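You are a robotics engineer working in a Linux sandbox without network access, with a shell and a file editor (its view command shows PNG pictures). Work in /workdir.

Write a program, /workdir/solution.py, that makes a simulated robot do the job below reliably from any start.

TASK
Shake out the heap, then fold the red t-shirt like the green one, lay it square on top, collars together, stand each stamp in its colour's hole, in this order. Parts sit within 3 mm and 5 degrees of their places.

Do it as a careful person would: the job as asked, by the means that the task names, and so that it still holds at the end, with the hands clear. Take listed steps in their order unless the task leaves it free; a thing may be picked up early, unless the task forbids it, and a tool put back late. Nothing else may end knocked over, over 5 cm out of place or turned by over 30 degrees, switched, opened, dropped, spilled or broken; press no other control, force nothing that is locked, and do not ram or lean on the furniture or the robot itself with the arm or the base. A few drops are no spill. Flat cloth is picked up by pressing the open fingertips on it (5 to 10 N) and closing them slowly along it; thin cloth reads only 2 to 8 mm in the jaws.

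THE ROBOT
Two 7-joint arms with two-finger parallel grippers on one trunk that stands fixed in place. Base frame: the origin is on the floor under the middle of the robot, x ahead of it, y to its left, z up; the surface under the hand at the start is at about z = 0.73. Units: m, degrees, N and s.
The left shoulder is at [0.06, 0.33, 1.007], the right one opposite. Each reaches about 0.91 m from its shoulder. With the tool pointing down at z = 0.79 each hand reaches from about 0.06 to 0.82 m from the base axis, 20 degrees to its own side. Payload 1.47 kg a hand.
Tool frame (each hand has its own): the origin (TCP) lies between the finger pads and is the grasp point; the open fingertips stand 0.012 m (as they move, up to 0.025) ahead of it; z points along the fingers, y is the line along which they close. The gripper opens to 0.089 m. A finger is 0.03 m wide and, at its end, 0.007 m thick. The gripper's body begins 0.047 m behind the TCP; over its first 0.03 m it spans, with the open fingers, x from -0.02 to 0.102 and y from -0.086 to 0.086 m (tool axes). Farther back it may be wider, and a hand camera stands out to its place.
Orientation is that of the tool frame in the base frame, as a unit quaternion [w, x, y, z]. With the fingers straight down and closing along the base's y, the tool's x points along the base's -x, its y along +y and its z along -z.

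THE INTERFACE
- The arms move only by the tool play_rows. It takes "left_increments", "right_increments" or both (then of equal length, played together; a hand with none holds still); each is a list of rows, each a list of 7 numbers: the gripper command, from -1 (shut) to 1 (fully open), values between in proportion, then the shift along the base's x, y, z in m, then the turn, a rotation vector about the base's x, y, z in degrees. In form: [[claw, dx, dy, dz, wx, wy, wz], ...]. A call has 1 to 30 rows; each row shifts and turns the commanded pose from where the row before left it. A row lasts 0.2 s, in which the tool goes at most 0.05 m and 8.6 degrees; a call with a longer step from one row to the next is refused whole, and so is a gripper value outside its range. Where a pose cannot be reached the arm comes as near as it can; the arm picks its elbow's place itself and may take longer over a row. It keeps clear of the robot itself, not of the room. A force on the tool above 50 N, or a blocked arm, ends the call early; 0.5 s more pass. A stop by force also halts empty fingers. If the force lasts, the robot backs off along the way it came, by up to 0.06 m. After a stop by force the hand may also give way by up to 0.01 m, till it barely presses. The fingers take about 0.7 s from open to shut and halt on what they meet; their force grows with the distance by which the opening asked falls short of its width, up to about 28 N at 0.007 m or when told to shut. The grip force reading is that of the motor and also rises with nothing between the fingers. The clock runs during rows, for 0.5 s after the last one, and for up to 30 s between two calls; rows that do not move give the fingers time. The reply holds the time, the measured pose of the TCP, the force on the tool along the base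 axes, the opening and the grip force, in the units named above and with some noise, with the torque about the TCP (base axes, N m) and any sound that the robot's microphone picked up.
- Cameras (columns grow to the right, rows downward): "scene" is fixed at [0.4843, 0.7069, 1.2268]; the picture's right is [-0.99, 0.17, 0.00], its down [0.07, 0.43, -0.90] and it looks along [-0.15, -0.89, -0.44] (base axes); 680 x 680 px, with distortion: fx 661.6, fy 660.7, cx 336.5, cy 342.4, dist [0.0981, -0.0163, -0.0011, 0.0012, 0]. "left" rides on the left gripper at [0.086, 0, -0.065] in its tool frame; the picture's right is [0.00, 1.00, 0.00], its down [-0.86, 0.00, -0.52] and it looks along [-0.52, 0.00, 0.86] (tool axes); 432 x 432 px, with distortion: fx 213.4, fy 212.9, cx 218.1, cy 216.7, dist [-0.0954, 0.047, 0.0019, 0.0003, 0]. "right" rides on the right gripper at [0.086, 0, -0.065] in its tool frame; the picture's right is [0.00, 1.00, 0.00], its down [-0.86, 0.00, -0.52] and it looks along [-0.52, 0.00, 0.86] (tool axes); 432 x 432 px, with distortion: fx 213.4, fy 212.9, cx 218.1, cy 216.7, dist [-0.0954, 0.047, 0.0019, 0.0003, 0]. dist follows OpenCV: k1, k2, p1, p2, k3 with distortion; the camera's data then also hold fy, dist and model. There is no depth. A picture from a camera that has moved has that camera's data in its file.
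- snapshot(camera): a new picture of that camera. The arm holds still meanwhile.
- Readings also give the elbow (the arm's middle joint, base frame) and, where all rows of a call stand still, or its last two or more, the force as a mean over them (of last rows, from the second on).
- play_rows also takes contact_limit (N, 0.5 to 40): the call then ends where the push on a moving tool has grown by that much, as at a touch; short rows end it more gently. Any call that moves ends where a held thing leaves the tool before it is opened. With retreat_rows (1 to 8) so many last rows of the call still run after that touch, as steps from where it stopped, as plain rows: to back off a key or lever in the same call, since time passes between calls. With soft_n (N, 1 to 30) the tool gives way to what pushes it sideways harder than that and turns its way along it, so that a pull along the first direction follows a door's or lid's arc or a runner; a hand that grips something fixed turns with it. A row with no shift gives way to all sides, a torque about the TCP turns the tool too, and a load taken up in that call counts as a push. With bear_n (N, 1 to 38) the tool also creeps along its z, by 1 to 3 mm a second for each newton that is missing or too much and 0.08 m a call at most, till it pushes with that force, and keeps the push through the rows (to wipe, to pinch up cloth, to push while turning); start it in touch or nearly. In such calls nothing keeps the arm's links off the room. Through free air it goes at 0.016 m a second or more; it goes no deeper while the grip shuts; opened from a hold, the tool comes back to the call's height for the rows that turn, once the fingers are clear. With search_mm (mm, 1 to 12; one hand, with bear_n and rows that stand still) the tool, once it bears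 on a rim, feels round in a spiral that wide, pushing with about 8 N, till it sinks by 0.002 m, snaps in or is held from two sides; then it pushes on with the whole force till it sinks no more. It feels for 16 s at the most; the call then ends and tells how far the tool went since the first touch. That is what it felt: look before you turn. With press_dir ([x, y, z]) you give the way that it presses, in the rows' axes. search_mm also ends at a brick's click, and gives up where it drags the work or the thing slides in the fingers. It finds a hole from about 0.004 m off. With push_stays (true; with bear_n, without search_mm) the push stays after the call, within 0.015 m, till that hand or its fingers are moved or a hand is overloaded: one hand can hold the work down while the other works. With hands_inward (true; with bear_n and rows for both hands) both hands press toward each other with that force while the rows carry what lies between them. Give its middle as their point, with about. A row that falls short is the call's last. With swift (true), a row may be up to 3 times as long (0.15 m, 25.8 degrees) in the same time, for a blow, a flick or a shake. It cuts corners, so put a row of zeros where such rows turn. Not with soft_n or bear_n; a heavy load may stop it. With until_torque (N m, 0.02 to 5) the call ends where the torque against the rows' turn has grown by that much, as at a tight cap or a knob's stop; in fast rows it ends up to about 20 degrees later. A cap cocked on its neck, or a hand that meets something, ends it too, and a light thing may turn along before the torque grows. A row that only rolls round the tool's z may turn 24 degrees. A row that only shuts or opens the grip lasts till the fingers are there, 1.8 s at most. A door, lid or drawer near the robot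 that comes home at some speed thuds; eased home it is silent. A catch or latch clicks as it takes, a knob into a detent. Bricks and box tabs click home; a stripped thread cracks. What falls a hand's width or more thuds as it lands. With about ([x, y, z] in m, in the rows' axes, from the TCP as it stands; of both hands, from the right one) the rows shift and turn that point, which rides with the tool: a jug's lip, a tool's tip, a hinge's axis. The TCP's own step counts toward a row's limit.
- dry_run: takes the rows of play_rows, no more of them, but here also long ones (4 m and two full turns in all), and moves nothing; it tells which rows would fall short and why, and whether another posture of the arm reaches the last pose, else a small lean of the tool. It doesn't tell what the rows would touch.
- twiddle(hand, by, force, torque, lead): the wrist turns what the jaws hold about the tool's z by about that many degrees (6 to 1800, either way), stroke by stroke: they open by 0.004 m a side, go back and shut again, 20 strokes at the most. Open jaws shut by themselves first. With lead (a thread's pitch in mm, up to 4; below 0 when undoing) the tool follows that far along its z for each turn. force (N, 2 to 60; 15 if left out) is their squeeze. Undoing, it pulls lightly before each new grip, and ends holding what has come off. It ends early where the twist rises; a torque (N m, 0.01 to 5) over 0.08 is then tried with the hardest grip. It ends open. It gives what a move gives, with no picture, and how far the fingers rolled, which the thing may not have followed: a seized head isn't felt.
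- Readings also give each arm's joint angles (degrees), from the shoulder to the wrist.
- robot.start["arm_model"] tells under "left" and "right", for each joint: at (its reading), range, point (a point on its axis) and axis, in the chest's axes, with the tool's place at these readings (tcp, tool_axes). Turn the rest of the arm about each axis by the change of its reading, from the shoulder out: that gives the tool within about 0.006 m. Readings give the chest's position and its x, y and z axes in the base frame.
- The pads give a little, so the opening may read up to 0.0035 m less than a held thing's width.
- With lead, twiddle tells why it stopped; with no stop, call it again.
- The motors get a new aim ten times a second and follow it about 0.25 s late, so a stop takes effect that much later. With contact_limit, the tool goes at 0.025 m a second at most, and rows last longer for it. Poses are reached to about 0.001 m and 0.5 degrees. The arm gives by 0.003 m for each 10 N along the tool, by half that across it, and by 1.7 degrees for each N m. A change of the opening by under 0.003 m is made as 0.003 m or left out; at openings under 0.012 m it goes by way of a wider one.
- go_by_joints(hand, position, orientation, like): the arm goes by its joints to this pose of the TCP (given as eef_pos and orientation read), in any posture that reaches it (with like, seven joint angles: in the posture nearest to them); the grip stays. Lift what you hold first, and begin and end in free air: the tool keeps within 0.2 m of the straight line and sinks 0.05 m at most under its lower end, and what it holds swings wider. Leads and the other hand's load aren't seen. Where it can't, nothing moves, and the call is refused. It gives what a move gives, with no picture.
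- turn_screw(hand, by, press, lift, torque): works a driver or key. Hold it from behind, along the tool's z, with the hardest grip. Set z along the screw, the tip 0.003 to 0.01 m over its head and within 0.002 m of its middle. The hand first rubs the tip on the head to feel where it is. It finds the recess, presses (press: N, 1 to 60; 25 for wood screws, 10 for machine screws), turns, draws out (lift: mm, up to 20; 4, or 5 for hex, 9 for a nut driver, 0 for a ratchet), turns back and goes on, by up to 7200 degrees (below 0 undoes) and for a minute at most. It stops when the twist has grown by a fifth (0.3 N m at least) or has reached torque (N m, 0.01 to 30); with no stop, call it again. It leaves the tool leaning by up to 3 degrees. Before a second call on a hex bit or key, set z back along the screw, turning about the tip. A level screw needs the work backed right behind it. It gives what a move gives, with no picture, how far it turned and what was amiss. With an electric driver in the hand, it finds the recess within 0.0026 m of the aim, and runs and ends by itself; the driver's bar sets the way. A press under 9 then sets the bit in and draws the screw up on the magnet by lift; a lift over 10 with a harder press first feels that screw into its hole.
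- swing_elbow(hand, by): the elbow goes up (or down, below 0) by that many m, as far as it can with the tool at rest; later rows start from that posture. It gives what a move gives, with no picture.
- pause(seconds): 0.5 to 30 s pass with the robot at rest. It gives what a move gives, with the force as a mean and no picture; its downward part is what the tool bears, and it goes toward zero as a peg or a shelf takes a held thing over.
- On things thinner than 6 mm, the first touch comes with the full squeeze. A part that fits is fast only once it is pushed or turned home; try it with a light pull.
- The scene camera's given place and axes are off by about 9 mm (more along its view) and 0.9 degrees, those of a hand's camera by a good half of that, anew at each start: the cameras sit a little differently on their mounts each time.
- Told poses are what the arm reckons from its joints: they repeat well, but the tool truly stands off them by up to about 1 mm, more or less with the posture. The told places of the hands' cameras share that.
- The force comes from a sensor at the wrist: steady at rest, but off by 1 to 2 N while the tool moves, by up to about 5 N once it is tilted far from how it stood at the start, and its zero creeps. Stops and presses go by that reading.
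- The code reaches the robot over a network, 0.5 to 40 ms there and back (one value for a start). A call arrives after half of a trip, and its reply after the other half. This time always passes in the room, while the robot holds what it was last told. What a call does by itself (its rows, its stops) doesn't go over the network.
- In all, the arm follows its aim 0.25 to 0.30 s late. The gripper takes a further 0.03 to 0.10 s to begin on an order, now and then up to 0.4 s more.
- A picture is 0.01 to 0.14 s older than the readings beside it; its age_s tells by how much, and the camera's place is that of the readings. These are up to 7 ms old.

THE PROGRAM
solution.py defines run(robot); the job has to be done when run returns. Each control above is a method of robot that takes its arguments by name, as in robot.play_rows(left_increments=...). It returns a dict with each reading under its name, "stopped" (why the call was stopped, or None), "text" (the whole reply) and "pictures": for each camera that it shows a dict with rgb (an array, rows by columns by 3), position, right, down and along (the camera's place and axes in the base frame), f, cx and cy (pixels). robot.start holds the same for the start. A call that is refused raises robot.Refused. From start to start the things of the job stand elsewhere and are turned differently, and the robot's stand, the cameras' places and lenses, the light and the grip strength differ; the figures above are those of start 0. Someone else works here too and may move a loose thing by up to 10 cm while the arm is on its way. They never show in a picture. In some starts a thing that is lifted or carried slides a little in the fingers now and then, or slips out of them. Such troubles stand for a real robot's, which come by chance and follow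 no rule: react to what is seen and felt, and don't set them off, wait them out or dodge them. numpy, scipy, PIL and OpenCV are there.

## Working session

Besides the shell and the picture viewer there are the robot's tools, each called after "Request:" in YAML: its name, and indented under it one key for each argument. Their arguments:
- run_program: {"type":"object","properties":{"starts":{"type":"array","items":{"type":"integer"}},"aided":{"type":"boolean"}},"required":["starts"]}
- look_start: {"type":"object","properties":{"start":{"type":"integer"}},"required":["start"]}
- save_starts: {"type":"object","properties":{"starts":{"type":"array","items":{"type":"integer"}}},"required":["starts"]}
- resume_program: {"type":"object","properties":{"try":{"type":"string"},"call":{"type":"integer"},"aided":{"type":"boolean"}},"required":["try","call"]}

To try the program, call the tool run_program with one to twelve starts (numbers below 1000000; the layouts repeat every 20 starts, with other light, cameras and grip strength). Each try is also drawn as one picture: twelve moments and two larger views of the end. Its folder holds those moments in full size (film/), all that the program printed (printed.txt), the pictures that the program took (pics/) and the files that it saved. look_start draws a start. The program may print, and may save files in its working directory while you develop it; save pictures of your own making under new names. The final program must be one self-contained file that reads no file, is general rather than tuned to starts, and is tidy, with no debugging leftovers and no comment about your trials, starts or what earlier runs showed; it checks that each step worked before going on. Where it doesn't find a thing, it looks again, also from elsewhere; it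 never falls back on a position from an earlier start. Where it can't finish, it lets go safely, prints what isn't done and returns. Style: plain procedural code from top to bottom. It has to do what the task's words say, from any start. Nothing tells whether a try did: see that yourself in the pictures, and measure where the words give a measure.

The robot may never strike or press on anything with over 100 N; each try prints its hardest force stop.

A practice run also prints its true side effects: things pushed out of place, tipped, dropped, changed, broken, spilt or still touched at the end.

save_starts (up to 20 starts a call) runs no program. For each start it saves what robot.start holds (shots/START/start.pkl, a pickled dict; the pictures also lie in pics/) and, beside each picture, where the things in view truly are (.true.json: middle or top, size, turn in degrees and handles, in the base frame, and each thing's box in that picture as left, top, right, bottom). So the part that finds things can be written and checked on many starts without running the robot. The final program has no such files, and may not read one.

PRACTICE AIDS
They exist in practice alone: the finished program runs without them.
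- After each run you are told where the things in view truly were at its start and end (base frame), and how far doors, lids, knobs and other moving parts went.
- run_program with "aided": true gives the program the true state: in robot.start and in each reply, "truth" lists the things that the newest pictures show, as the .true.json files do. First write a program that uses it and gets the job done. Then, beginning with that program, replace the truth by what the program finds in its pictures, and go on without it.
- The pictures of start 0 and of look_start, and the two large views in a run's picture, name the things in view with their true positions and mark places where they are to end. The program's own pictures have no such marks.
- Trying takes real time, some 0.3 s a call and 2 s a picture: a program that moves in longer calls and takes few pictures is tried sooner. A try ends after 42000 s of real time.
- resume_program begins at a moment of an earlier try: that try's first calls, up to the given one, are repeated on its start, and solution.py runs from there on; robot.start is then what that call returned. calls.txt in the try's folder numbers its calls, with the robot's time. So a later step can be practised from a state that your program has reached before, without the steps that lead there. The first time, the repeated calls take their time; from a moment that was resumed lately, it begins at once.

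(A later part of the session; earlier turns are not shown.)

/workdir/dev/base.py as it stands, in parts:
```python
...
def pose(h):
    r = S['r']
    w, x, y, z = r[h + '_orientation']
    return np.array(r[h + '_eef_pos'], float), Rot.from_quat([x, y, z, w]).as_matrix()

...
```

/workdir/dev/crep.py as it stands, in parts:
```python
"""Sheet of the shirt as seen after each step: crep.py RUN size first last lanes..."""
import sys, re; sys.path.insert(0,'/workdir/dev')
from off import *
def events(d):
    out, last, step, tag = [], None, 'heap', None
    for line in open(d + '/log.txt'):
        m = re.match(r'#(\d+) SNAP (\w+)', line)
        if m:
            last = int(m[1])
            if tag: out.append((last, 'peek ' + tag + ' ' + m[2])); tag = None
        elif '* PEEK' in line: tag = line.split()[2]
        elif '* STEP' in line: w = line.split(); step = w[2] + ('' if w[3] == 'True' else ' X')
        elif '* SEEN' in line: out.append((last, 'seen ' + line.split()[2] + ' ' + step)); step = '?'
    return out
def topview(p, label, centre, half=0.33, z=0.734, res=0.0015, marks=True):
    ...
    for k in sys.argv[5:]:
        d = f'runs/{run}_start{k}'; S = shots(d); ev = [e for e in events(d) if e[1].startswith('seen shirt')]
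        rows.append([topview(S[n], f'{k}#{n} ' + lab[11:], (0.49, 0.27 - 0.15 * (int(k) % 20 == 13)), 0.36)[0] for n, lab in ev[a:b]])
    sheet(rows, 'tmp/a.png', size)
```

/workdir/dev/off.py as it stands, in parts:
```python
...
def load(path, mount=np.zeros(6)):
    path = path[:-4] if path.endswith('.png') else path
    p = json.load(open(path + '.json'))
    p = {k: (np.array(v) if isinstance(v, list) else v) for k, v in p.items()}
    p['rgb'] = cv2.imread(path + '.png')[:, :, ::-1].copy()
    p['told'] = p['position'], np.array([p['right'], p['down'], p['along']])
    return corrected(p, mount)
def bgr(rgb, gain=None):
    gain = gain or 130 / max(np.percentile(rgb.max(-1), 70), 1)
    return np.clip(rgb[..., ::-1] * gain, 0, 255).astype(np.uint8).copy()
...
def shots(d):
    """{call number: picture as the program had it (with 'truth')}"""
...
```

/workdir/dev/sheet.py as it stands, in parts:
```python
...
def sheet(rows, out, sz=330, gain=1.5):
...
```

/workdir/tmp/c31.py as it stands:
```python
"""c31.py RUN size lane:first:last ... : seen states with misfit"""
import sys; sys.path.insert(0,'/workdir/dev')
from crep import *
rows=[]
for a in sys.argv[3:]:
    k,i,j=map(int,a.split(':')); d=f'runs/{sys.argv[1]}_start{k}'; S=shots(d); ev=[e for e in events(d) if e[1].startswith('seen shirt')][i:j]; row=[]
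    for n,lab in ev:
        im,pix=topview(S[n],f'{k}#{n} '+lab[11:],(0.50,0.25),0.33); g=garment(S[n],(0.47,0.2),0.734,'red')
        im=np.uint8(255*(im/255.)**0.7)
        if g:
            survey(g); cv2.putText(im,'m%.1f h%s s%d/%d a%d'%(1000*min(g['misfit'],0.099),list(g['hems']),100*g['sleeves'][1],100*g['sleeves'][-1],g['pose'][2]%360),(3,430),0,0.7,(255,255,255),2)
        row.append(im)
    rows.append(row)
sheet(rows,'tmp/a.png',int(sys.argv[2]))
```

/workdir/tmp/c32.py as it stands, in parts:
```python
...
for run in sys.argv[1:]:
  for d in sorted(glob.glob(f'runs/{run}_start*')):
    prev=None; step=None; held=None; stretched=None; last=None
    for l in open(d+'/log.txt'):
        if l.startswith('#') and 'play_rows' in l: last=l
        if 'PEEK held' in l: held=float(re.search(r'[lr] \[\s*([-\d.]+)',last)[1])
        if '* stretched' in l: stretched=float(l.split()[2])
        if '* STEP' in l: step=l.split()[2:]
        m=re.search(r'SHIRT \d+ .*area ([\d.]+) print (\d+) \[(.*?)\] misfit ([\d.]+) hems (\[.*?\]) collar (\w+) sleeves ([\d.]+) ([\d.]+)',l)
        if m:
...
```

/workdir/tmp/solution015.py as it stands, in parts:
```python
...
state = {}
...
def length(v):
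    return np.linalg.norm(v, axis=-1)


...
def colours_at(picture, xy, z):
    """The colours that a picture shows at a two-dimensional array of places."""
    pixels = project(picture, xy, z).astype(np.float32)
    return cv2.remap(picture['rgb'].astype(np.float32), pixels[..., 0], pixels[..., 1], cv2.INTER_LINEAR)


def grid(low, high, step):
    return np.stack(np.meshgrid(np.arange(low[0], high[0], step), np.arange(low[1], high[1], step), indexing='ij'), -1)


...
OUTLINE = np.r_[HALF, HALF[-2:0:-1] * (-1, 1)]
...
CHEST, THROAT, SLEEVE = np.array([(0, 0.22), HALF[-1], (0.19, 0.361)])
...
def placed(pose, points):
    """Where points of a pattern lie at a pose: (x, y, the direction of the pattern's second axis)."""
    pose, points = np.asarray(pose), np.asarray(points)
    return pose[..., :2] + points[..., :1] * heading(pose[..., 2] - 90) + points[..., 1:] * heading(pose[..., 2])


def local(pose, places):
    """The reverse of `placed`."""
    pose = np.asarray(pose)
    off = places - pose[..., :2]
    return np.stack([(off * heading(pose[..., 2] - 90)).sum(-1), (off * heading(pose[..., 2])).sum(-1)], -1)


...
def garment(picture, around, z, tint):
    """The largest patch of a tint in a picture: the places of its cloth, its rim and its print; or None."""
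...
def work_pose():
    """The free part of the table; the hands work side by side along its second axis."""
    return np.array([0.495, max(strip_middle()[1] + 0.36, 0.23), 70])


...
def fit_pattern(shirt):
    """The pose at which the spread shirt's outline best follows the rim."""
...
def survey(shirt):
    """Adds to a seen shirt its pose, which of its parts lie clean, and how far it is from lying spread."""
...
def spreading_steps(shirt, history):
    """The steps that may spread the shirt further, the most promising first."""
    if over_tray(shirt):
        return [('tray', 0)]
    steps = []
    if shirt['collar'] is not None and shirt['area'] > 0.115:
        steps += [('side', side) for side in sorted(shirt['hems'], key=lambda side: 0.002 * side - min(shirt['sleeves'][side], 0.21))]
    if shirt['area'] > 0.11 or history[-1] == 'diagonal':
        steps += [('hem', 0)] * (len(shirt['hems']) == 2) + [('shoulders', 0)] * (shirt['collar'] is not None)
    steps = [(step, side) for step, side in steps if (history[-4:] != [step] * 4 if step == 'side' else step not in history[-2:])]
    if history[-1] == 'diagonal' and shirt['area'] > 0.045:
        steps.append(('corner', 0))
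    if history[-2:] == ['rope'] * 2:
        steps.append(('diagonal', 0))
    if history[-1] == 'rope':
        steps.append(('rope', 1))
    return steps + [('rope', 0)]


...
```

```bash
cd /workdir && python3 tmp/c32.py 014 015 | awk '{ $3=""; print }' | sed 's/from th//; s/area.*span/span/; s/\[.True., //; s/\]//' | tr -d "'" | awk '{printf "%s;  ", $0; if (NR%2==0) print ""}'; python3 - <<'E'
import json
t=json.load(open('/workdir/shots/0/pics/000_scene.true.json'))
for x in (t if isinstance(t,list) else t.get('things',t)):
    if 'shirt' in x['name']: print(x)
E
```

```text
a flip  [-1  162 m 14.3 s 0.19/0.19 -> m 99.0 s 0.254/0.237 span 0.366;  a flip  [-1  163 m 18.4 s 0.20/0.20 -> m 99.0 s 0.221/0.243 span 0.362;  
a flip  [-1  159 m 18.5 s 0.19/0.23 -> m 18.0 s 0.184/0.254 span 0.344;  a same  [1  340 m 3.9 s 0.21/0.20 -> m 8.3 s 0.223/0.243 span 0.366;  
a same  [1  337 m 4.1 s 0.20/0.20 -> m 6.1 s 0.192/0.243 span 0.368;  a same  [1  337 m 4.1 s 0.25/0.25 -> m 8.2 s 0.243/0.244 span 0.370;  
a same  [1  341 m 4.9 s 0.25/0.21 -> m 11.0 s 0.240/0.251 span 0.362;  a same  [1  341 m 5.0 s 0.20/0.21 -> m 6.5 s 0.201/0.245 span 0.354;  
a same  [1  342 m 5.5 s 0.20/0.21 -> m 12.7 s 0.208/0.238 span 0.359;  a same  [1  338 m 5.6 s 0.25/0.24 -> m 13.9 s 0.242/0.244 span 0.367;  
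a same  [1  340 m 6.5 s 0.18/0.21 -> m 4.4 s 0.197/0.252 span 0.355;  a same  [1  343 m 6.7 s 0.19/0.20 -> m 9.9 s 0.193/0.245 span 0.359;  
a same  [1  340 m 7.5 s 0.25/0.21 -> m 15.4 s 0.237/0.245 span 0.372;  a same  [1  338 m 8.8 s 0.22/0.20 -> m 9.8 s 0.233/0.239 span 0.365;  
a same  [1  339 m 8.9 s 0.21/0.23 -> m 10.1 s 0.214/0.248 span 0.362;  a same  [1  336 m 10.2 s 0.20/0.17 -> m 99.0 s 0.210/0.240 span 0.371;  
a same  [1  343 m 13.0 s 0.24/0.23 -> m 12.1 s 0.239/0.244 span 0.354;  a same  [1  339 m 13.2 s 0.24/0.21 -> m 8.4 s 0.245/0.245 span 0.364;  
a same  [1  342 m 15.2 s 0.19/0.25 -> m 99.0 s 0.206/0.250 span 0.332;  a same  [1  341 m 15.8 s 0.24/0.25 -> m 5.2 s 0.242/0.250 span 0.344;  
a same  [1  334 m 21.2 s 0.23/0.19 -> m 8.3 s 0.242/0.250 span 0.359;  a same  [1  355 m 29.3 s 0.27/0.18 -> m 18.2 s 0.170/0.243 span 0.335;  
a same  [1  167 m 20.7 s 0.23/0.15 -> m 13.9 s 0.163/0.238 span 0.357;  a same  [1  247 m 8.3 s 0.22/0.24 -> m 12.5 s 0.226/0.246 span 0.366;  
a same  [1  250 m 8.3 s 0.24/0.25 -> m 13.4 s 0.242/0.249 span 0.360;  a same  [1  245 m 8.6 s 0.25/0.17 -> m 6.2 s 0.239/0.246 span 0.364;  
a same  [1  246 m 8.8 s 0.25/0.18 -> m 13.4 s 0.240/0.244 span 0.371;  a same  [1  248 m 9.0 s 0.24/0.16 -> m 99.0 s 0.233/0.237 span 0.355;  
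a same  [1  251 m 9.8 s 0.23/0.24 -> m 11.4 s 0.236/0.243 span 0.365;  a same  [1  247 m 9.9 s 0.25/0.16 -> m 16.8 s 0.244/0.238 span 0.363;  
a same  [1  252 m 10.1 s 0.21/0.25 -> m 8.4 s 0.223/0.246 span 0.353;  a same  [1  242 m 10.3 s 0.25/0.20 -> m 6.7 s 0.237/0.247 span 0.361;  
a same  [1  244 m 11.1 s 0.25/0.17 -> m 17.2 s 0.238/0.244 span 0.366;  a same  [1  247 m 11.4 s 0.25/0.17 -> m 11.5 s 0.243/0.241 span 0.354;  
a same  [1  251 m 11.4 s 0.24/0.24 -> m 12.9 s 0.240/0.243 span 0.359;  a same  [1  248 m 11.4 s 0.24/0.24 -> m 17.6 s 0.236/0.241 span 0.363;  
a same  [1  249 m 11.5 s 0.24/0.24 -> m 99.0 s 0.240/0.241 span 0.355;  a same  [1  247 m 11.6 s 0.25/0.17 -> m 13.3 s 0.241/0.238 span 0.361;  
a same  [1  254 m 11.9 s 0.24/0.24 -> m 13.5 s 0.241/0.241 span 0.357;  a same  [1  251 m 12.1 s 0.24/0.24 -> m 11.9 s 0.244/0.242 span 0.356;  
a same  [1  253 m 12.3 s 0.24/0.24 -> m 11.4 s 0.240/0.244 span 0.358;  a same  [1  250 m 12.5 s 0.23/0.25 -> m 13.0 s 0.239/0.240 span 0.354;  
a same  [1  253 m 12.9 s 0.24/0.24 -> m 14.2 s 0.239/0.243 span 0.356;  a same  [1  251 m 13.0 s 0.23/0.25 -> m 15.5 s 0.225/0.251 span 0.344;  
a same  [1  249 m 13.4 s 0.24/0.25 -> m 8.7 s 0.242/0.248 span 0.357;  a same  [1  254 m 13.9 s 0.24/0.24 -> m 12.3 s 0.245/0.243 span 0.349;  
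a same  [1  253 m 14.2 s 0.24/0.24 -> m 13.5 s 0.240/0.243 span 0.357;  a same  [1  249 m 16.8 s 0.24/0.24 -> m 12.5 s 0.243/0.239 span 0.360;  
a same  [1  251 m 17.2 s 0.24/0.24 -> m 15.2 s 0.243/0.242 span 0.343;  a same  [1  250 m 17.6 s 0.27/0.16 -> m 8.3 s 0.240/0.248 span 0.373;  
a same  [1  233 m 17.8 s 0.24/0.25 -> m 17.0 s 0.238/0.251 span 0.345;  a same  [1  247 m 20.8 s 0.25/0.20 -> m 11.1 s 0.236/0.247 span 0.324;  
a same  [1  254 m 99.0 s 0.22/0.24 -> m 13.0 s 0.233/0.253 span 0.342;  a same  [1  252 m 99.0 s 0.23/0.24 -> m 99.0 s 0.239/0.234 span 0.352;  
a same  [1  255 m 99.0 s 0.24/0.23 -> m 99.0 s 0.238/0.239 span 0.349;  a same  [1  242 m 99.0 s 0.25/0.24 -> m 5.5 s 0.237/0.247 span 0.357;  
a same  [1  248 m 99.0 s 0.21/0.25 -> m 14.1 s 0.198/0.254 span 0.352;  a same  [1  258 m 99.0 s 0.25/0.24 -> m 13.0 s 0.240/0.246 span 0.357;  
a same  [1  254 m 99.0 s 0.21/0.24 -> m 99.0 s 0.206/0.241 span 0.363;  a same  [1  255 m 99.0 s 0.21/0.24 -> m 99.0 s 0.207/0.239 span 0.366;  
a same  [1  256 m 99.0 s 0.21/0.24 -> m 20.2 s 0.203/0.247 span 0.362;  b flip  [1  342 m 3.0 s 0.21/0.21 -> m 11.1 s 0.246/0.172 span 0.356;  
b flip  [1  340 m 3.4 s 0.19/0.21 -> m 9.9 s 0.251/0.157 span 0.352;  b flip  [1  340 m 3.9 s 0.19/0.19 -> m 11.4 s 0.248/0.168 span 0.353;  
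b flip  [1  336 m 4.1 s 0.24/0.22 -> m 10.1 s 0.242/0.180 span 0.363;  b flip  [1  341 m 5.1 s 0.24/0.21 -> m 5.3 s 0.248/0.178 span 0.354;  
b flip  [1  338 m 5.5 s 0.24/0.24 -> m 6.3 s 0.248/0.186 span 0.366;  b flip  [1  336 m 5.6 s 0.24/0.23 -> m 3.4 s 0.253/0.183 span 0.363;  
b flip  [1  337 m 5.7 s 0.20/0.20 -> m 8.7 s 0.243/0.169 span 0.367;  b flip  [1  338 m 6.1 s 0.24/0.23 -> m 8.8 s 0.250/0.182 span 0.356;  
b flip  [1  341 m 6.4 s 0.19/0.21 -> m 5.3 s 0.255/0.167 span 0.354;  b flip  [1  336 m 6.6 s 0.22/0.25 -> m 6.9 s 0.251/0.180 span 0.352;  
b flip  [1  339 m 7.0 s 0.24/0.24 -> m 5.2 s 0.250/0.179 span 0.357;  b flip  [1  341 m 7.0 s 0.24/0.24 -> m 5.8 s 0.246/0.178 span 0.357;  
b flip  [1  339 m 7.2 s 0.25/0.21 -> m 5.1 s 0.253/0.174 span 0.356;  b flip  [1  340 m 8.0 s 0.24/0.20 -> m 6.4 s 0.232/0.175 span 0.358;  
b flip  [1  335 m 8.1 s 0.25/0.19 -> m 8.6 s 0.250/0.169 span 0.363;  b flip  [1  338 m 9.2 s 0.24/0.24 -> m 5.4 s 0.247/0.189 span 0.349;  
b flip  [1  331 m 10.4 s 0.18/0.27 -> m 3.2 s 0.252/0.201 span 0.337;  b flip  [1  331 m 10.6 s 0.18/0.28 -> m 5.7 s 0.251/0.230 span 0.323;  
b flip  [1  333 m 17.6 s 0.16/0.26 -> m 5.5 s 0.243/0.216 span 0.314;  b flip  [1  342 m 19.6 s 0.23/0.21 -> m 10.3 s 0.247/0.202 span 0.350;  
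b flip  [1  331 m 24.6 s 0.24/0.20 -> m 11.6 s 0.246/0.168 span 0.362;  b flip  [1  336 m 35.9 s 0.18/0.23 -> m 17.6 s 0.266/0.155 span 0.319;  
b flip  [1  170 m 10.7 s 0.20/0.15 -> m 9.0 s 0.239/0.163 span 0.366;  b same  [-1  164 m 21.9 s 0.24/0.19 -> m 20.8 s 0.251/0.197 span 0.325;  
b same  [-1  253 m 8.4 s 0.24/0.24 -> m 3.5 s 0.254/0.242 span 0.354;  b same  [-1  249 m 9.9 s 0.19/0.25 -> m 4.2 s 0.252/0.239 span 0.345;  
b same  [-1  239 m 10.4 s 0.25/0.25 -> m 9.1 s 0.247/0.237 span 0.357;  b same  [-1  250 m 11.0 s 0.24/0.25 -> m 13.5 s 0.255/0.240 span 0.351;  
b same  [-1  249 m 11.1 s 0.24/0.25 -> m 6.3 s 0.247/0.236 span 0.354;  b same  [-1  250 m 12.7 s 0.21/0.24 -> m 5.0 s 0.254/0.239 span 0.341;  
b same  [-1  251 m 13.0 s 0.24/0.25 -> m 17.0 s 0.250/0.239 span 0.361;  b same  [-1  240 m 13.1 s 0.24/0.25 -> m 13.2 s 0.249/0.230 span 0.367;  
b same  [-1  242 m 13.2 s 0.25/0.23 -> m 16.3 s 0.246/0.241 span 0.361;  b same  [-1  250 m 13.3 s 0.24/0.24 -> m 5.1 s 0.256/0.237 span 0.342;  
b same  [-1  252 m 13.4 s 0.24/0.24 -> m 6.5 s 0.254/0.237 span 0.350;  b same  [-1  239 m 13.5 s 0.25/0.24 -> m 10.4 s 0.246/0.246 span 0.366;  
b same  [-1  249 m 13.9 s 0.16/0.24 -> m 13.1 s 0.239/0.248 span 0.362;  b same  [-1  249 m 14.1 s 0.20/0.25 -> m 8.0 s 0.248/0.245 span 0.353;  
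b same  [-1  236 m 17.0 s 0.25/0.24 -> m 18.2 s 0.250/0.239 span 0.356;  b same  [-1  247 m 18.0 s 0.18/0.25 -> m 99.0 s 0.251/0.241 span 0.318;  
b same  [-1  235 m 18.2 s 0.17/0.24 -> m 17.8 s 0.242/0.245 span 0.367;  {'name': 'red t-shirt', 'centre': [0.429, 0.168, 0.758], 'corners': [[0.328, 0.217, 0.741], [0.348, 0.072, 0.737], [0.523, 0.135, 0.768], [0.53, 0.232, 0.742]], 'top_z': 0.803, 'own_corners': [[0.465, 0.223, 0.732], [0.373, 0.222, 0.732], [0.338, 0.201, 0.731], [0.52, 0.186, 0.731]], 'lies_open': 0.2, 'neck': [0.379, 0.08, 0.732], 'box': [182, 432, 399, 583]}
{'name': 'folded green t-shirt', 'centre': [0.367, -0.268, 0.744], 'size': [0.189, 0.229, 0.021], 'yaw': -91.0, 'tilt': 0, 'foot_top_z': [0.734, 0.755], 'box': [234, 303, 372, 361]}
```

```bash
cd /workdir && cat > tmp/c33.py <<'E'
"""Side-lay results with the outline: c33.py size kind RUN..."""
import sys; sys.path.insert(0,'/workdir/dev')
from crep import *
ims=[]
for run in sys.argv[3:]:
  for d in sorted(glob.glob(f'runs/{run}_start*')):
    prev=None; step=None; last=None; n=None; S=None
    for l in open(d+'/log.txt'):
        if l.startswith('#') and 'play_rows' in l: last=l
        m=re.match(r'#(\d+) SNAP (left|right)',l)
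        if m: n=int(m[1])
        if 'PEEK held' in l: held=float(re.search(r'[lr] \[\s*([-\d.]+)',last)[1])
        if '* stretched' in l: stretched=float(l.split()[2])
        if '* STEP' in l: step=l.split()[2:]
        m=re.search(r'SHIRT \d+ .*area ([\d.]+) print (\d+) \[(.*?)\] misfit ([\d.]+)',l)
        if m:
            cur=dict(up=int(m[2])>300,th=float(m[3].split()[2])%360,mis=min(float(m[4]),0.099))
            if step and step[0]=='side' and step[1]=='True' and prev and prev['mis']<0.009 and prev['th']>300 and ('b' if held>0.55 else 'a')==sys.argv[2]:
                S=S or shots(d); g=survey(garment(S[n],(0.47,0.2),0.734,'red')); pose=fit_pattern(g); c=np.r_[placed(pose,CHEST),pose[2]]
                G=grid((-0.26,-0.28),(0.26,0.28),0.001)[::-1,:,::-1]
                im=bgr(colours_at(S[n],placed(c,G),0.734)); im=np.uint8(255*(im/255.)**0.65)
                grey=cv2.GaussianBlur(im,(0,0),1.2).astype(float); im=np.uint8(np.clip(grey+1.5*(grey-cv2.GaussianBlur(grey,(0,0),8)),0,255))
                q=OUTLINE-CHEST; cv2.polylines(im,[np.int32(np.c_[(q[:,0]+0.28)/0.001,(0.26-q[:,1])/0.001])],True,(255,255,0),1)
                cv2.putText(im,'%s#%d m%.0f>%.0f sp%.0f'%(d[5:].replace('_start','/'),n,1000*prev['mis'],1000*cur['mis'],1000*stretched),(3,24),0,0.8,(0,255,255),2); ims.append(im)
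            prev=cur; step=None
ims=ims[:12]
sheet([ims[i:i+4] for i in range(0,len(ims),4)],'tmp/a.png',int(sys.argv[1]))
E
python3 tmp/c33.py 470 a 014 015; cp tmp/a.png tmp/a1.png; python3 tmp/c33.py 470 b 014 015
```

```text
(no output)
```

View /workdir/tmp/a1.png

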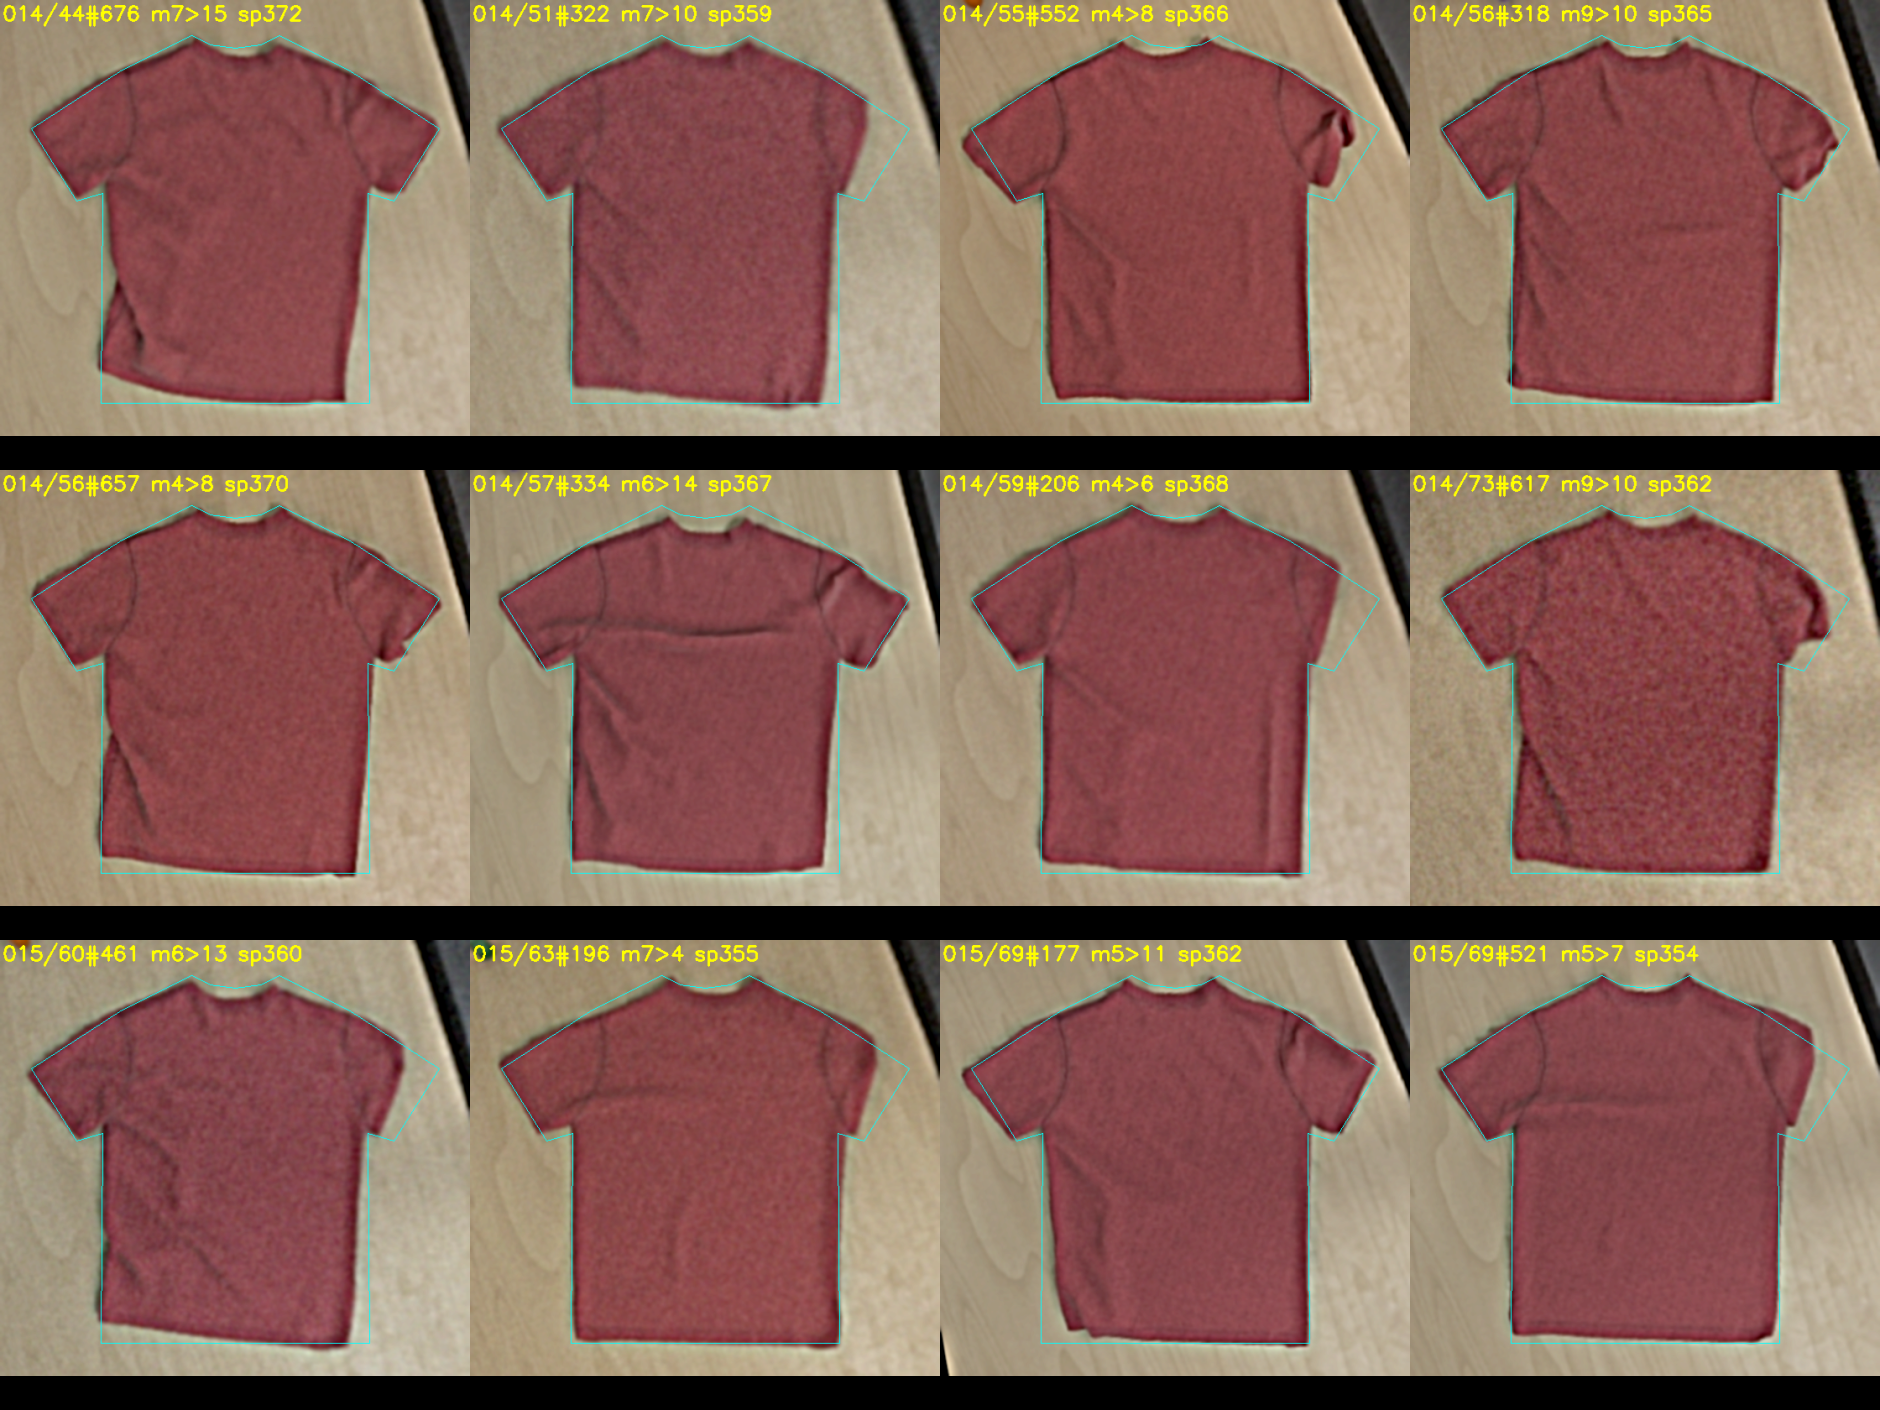

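View /workdir/tmp/a.png

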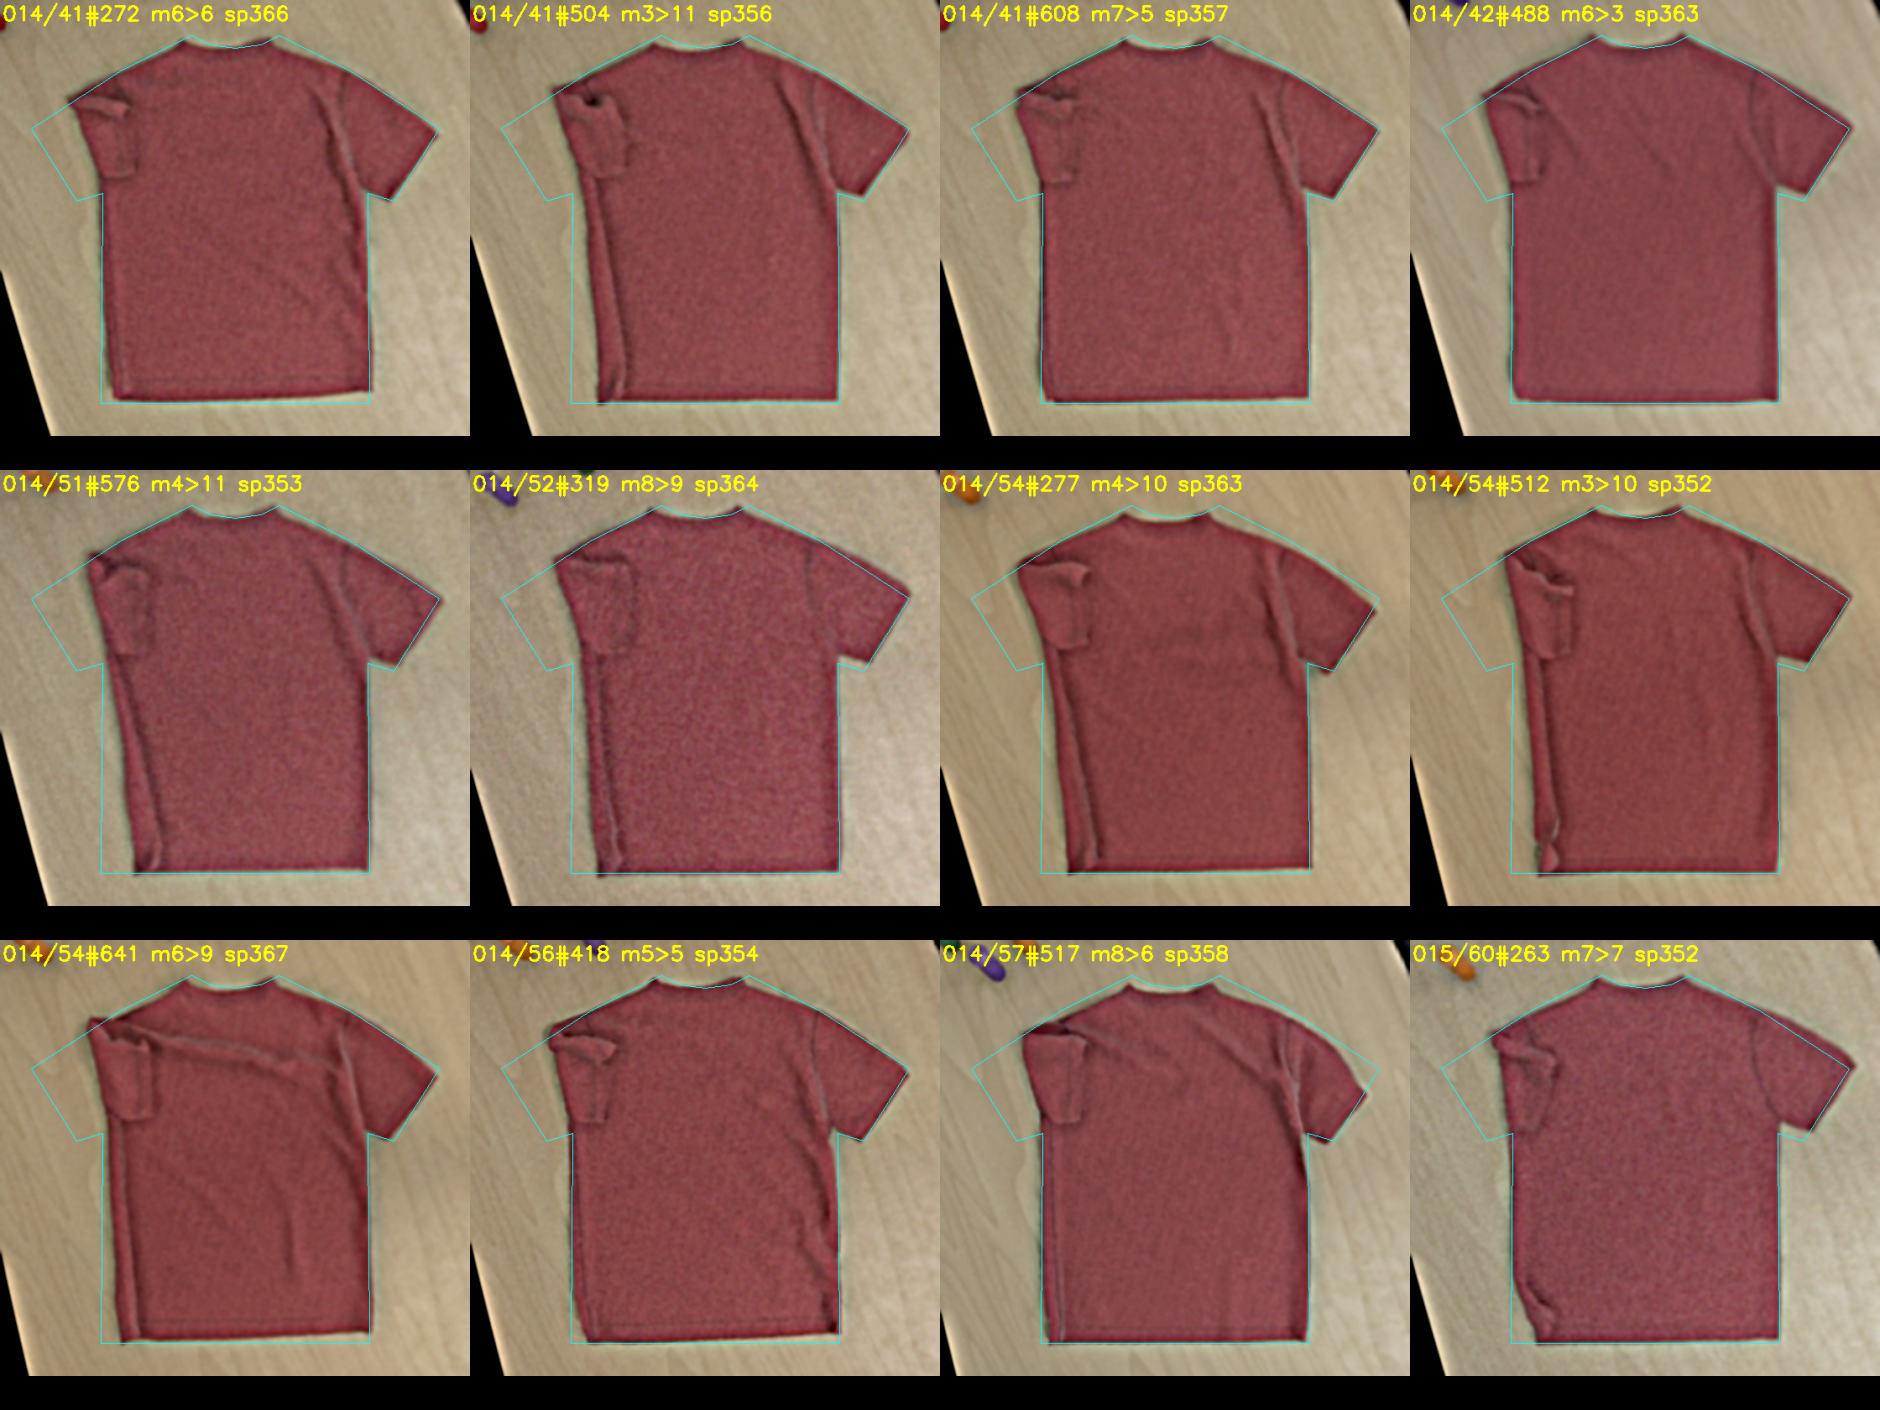

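```bash
cd /workdir && python3 tmp/c31.py 015 235 93:1:9 93:9:17 93:17:25 67:12:20 67:20:28 78:20:28 70:1:9
```

```text
(no output)
```

View /workdir/tmp/a.png

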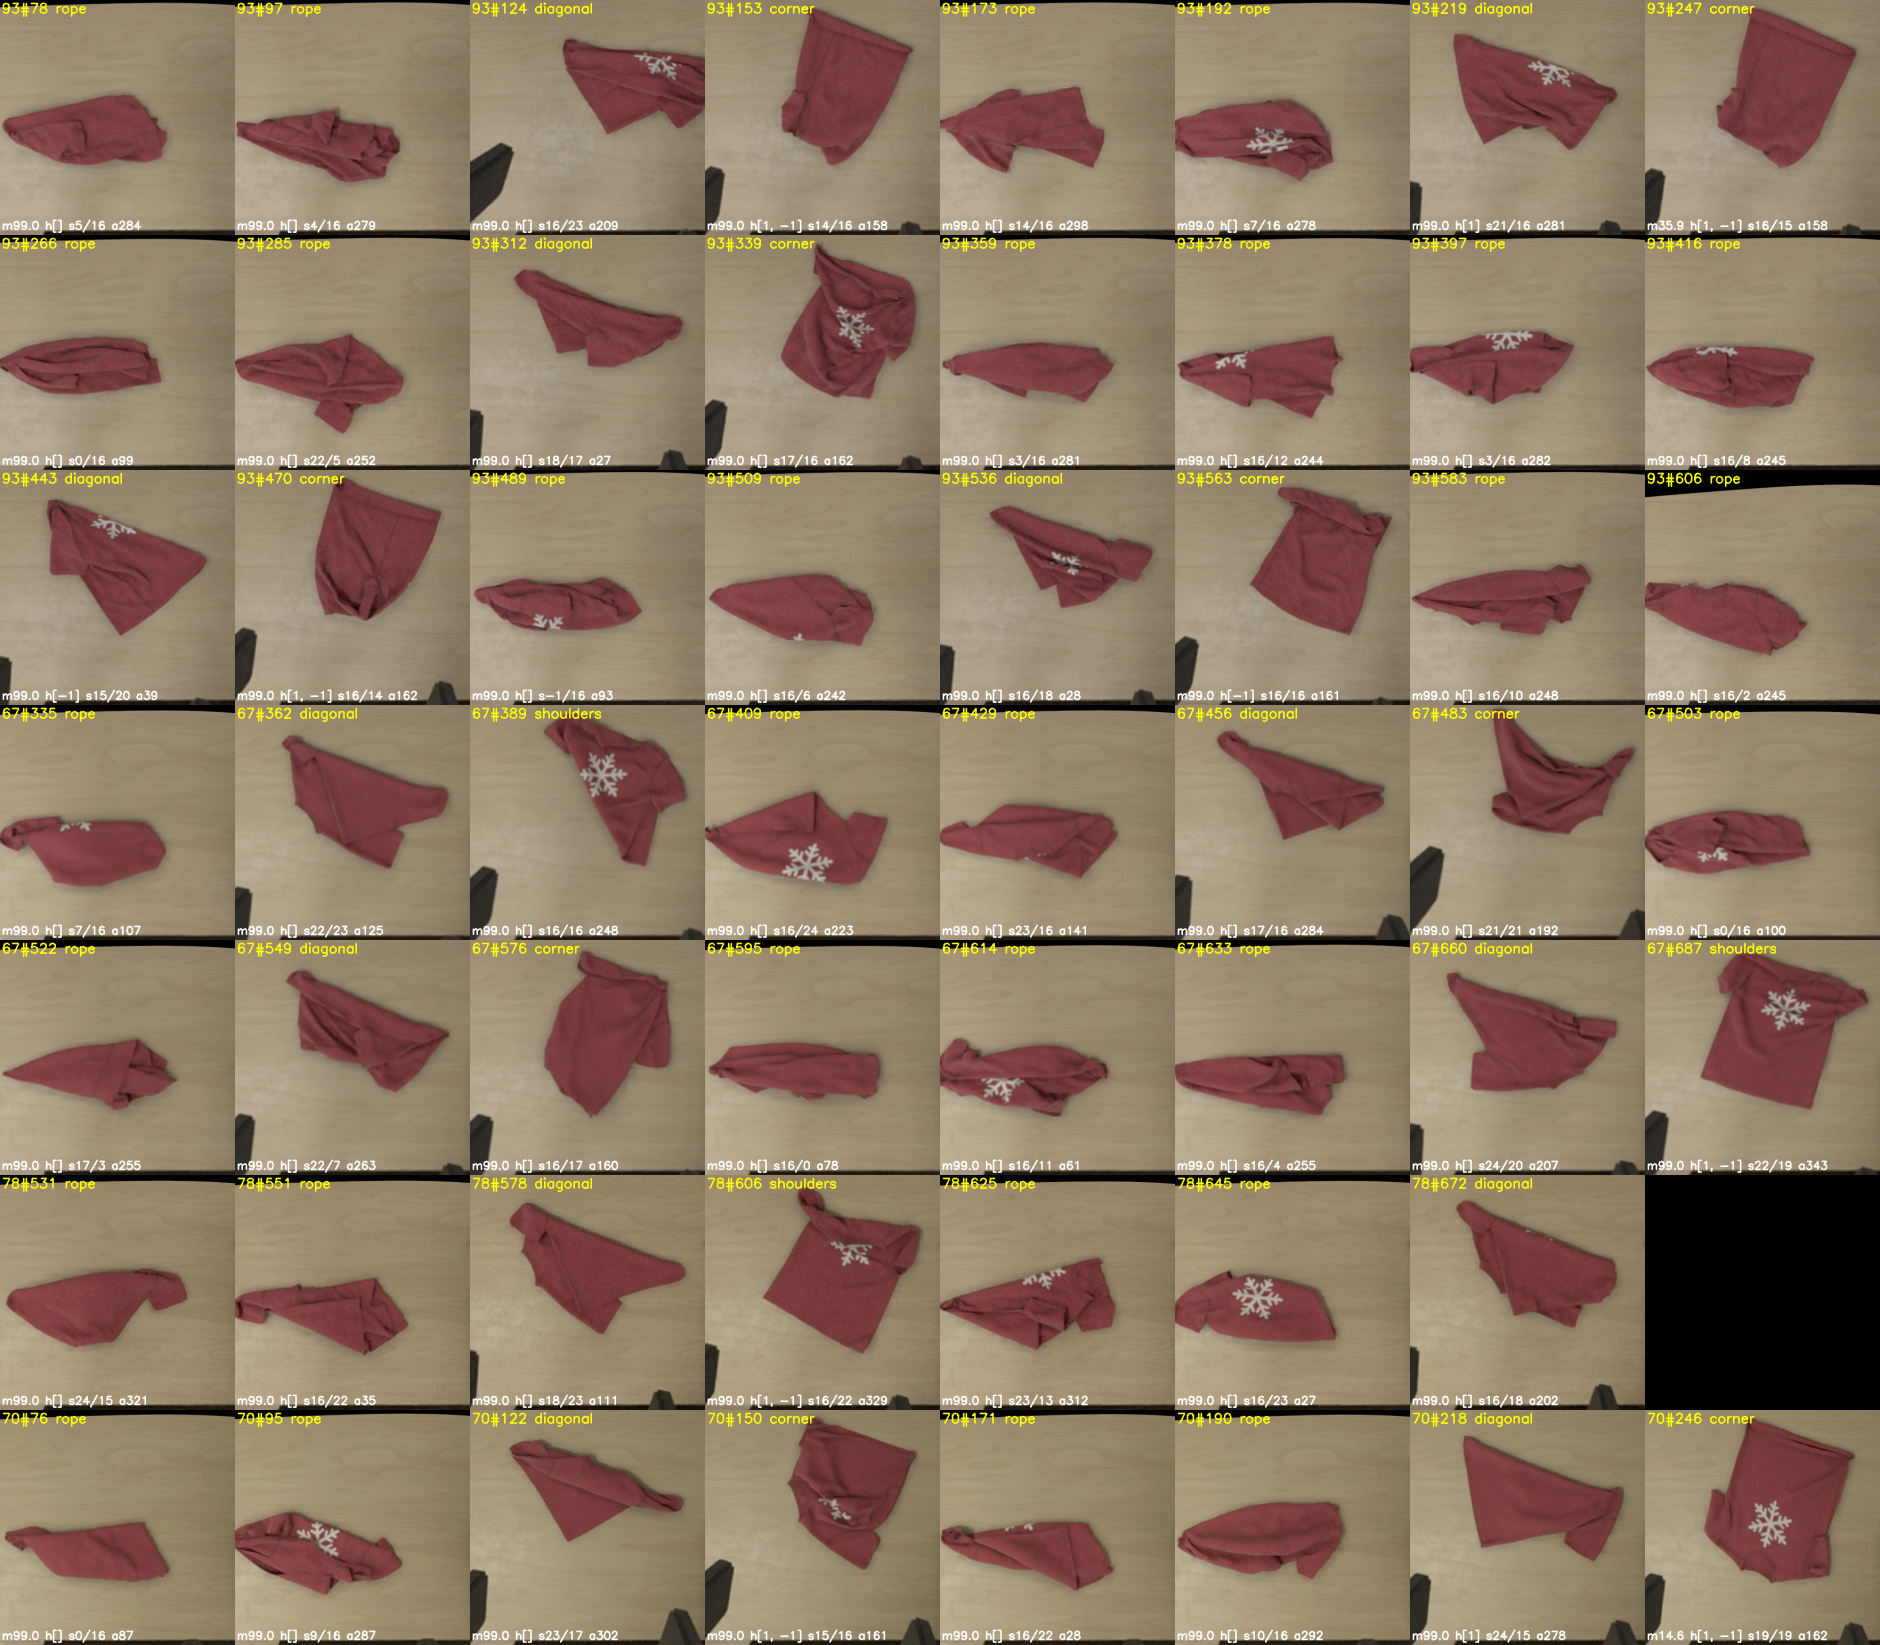

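```bash
cd /workdir && cat > tmp/c34.py <<'E'
"""States after which the program went back to ropes: c34.py size RUN..."""
import sys; sys.path.insert(0,'/workdir/dev')
from crep import *
ims=[]
for run in sys.argv[2:]:
  for d in sorted(glob.glob(f'runs/{run}_start*')):
    ev=[e for e in events(d) if e[1].startswith('seen shirt')]; S=None
    for (n,lab),(n2,lab2) in zip(ev,ev[1:]):
        if lab2[11:]=='rope' and lab[11:] in ('corner','shoulders','hem','side','diagonal'):
            S=S or shots(d); state['rings']=S[n]['rings']; g=survey(garment(S[n],(0.47,0.2),0.734,'red'))
            im,pix=topview(S[n],f'{d[6:8]}/{d.split("start")[1]} '+lab[11:],work_pose()[:2],0.33,marks=False); im=np.uint8(255*(im/255.)**0.7)
            rim=g['rim']; pair=np.array([rim[np.argmax(local(work_pose(),rim)@(-1,0.8*s))] for s in (1,-1)])
            for q in pix(pair): cv2.circle(im,tuple(q),6,(255,255,0),-1)
            cv2.putText(im,'d%.0f A%.0f h%s c%d'%(100*length(pair[0]-pair[1]),1000*g['area'],list(g['hems']),g['collar'] is not None),(3,430),0,0.9,(255,255,255),2)
            ims.append(im)
sheet([ims[i:i+8] for i in range(0,len(ims),8)],'tmp/a.png',int(sys.argv[1]))
E
python3 tmp/c34.py 235 013 014 015
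```

```text
(no output)
```

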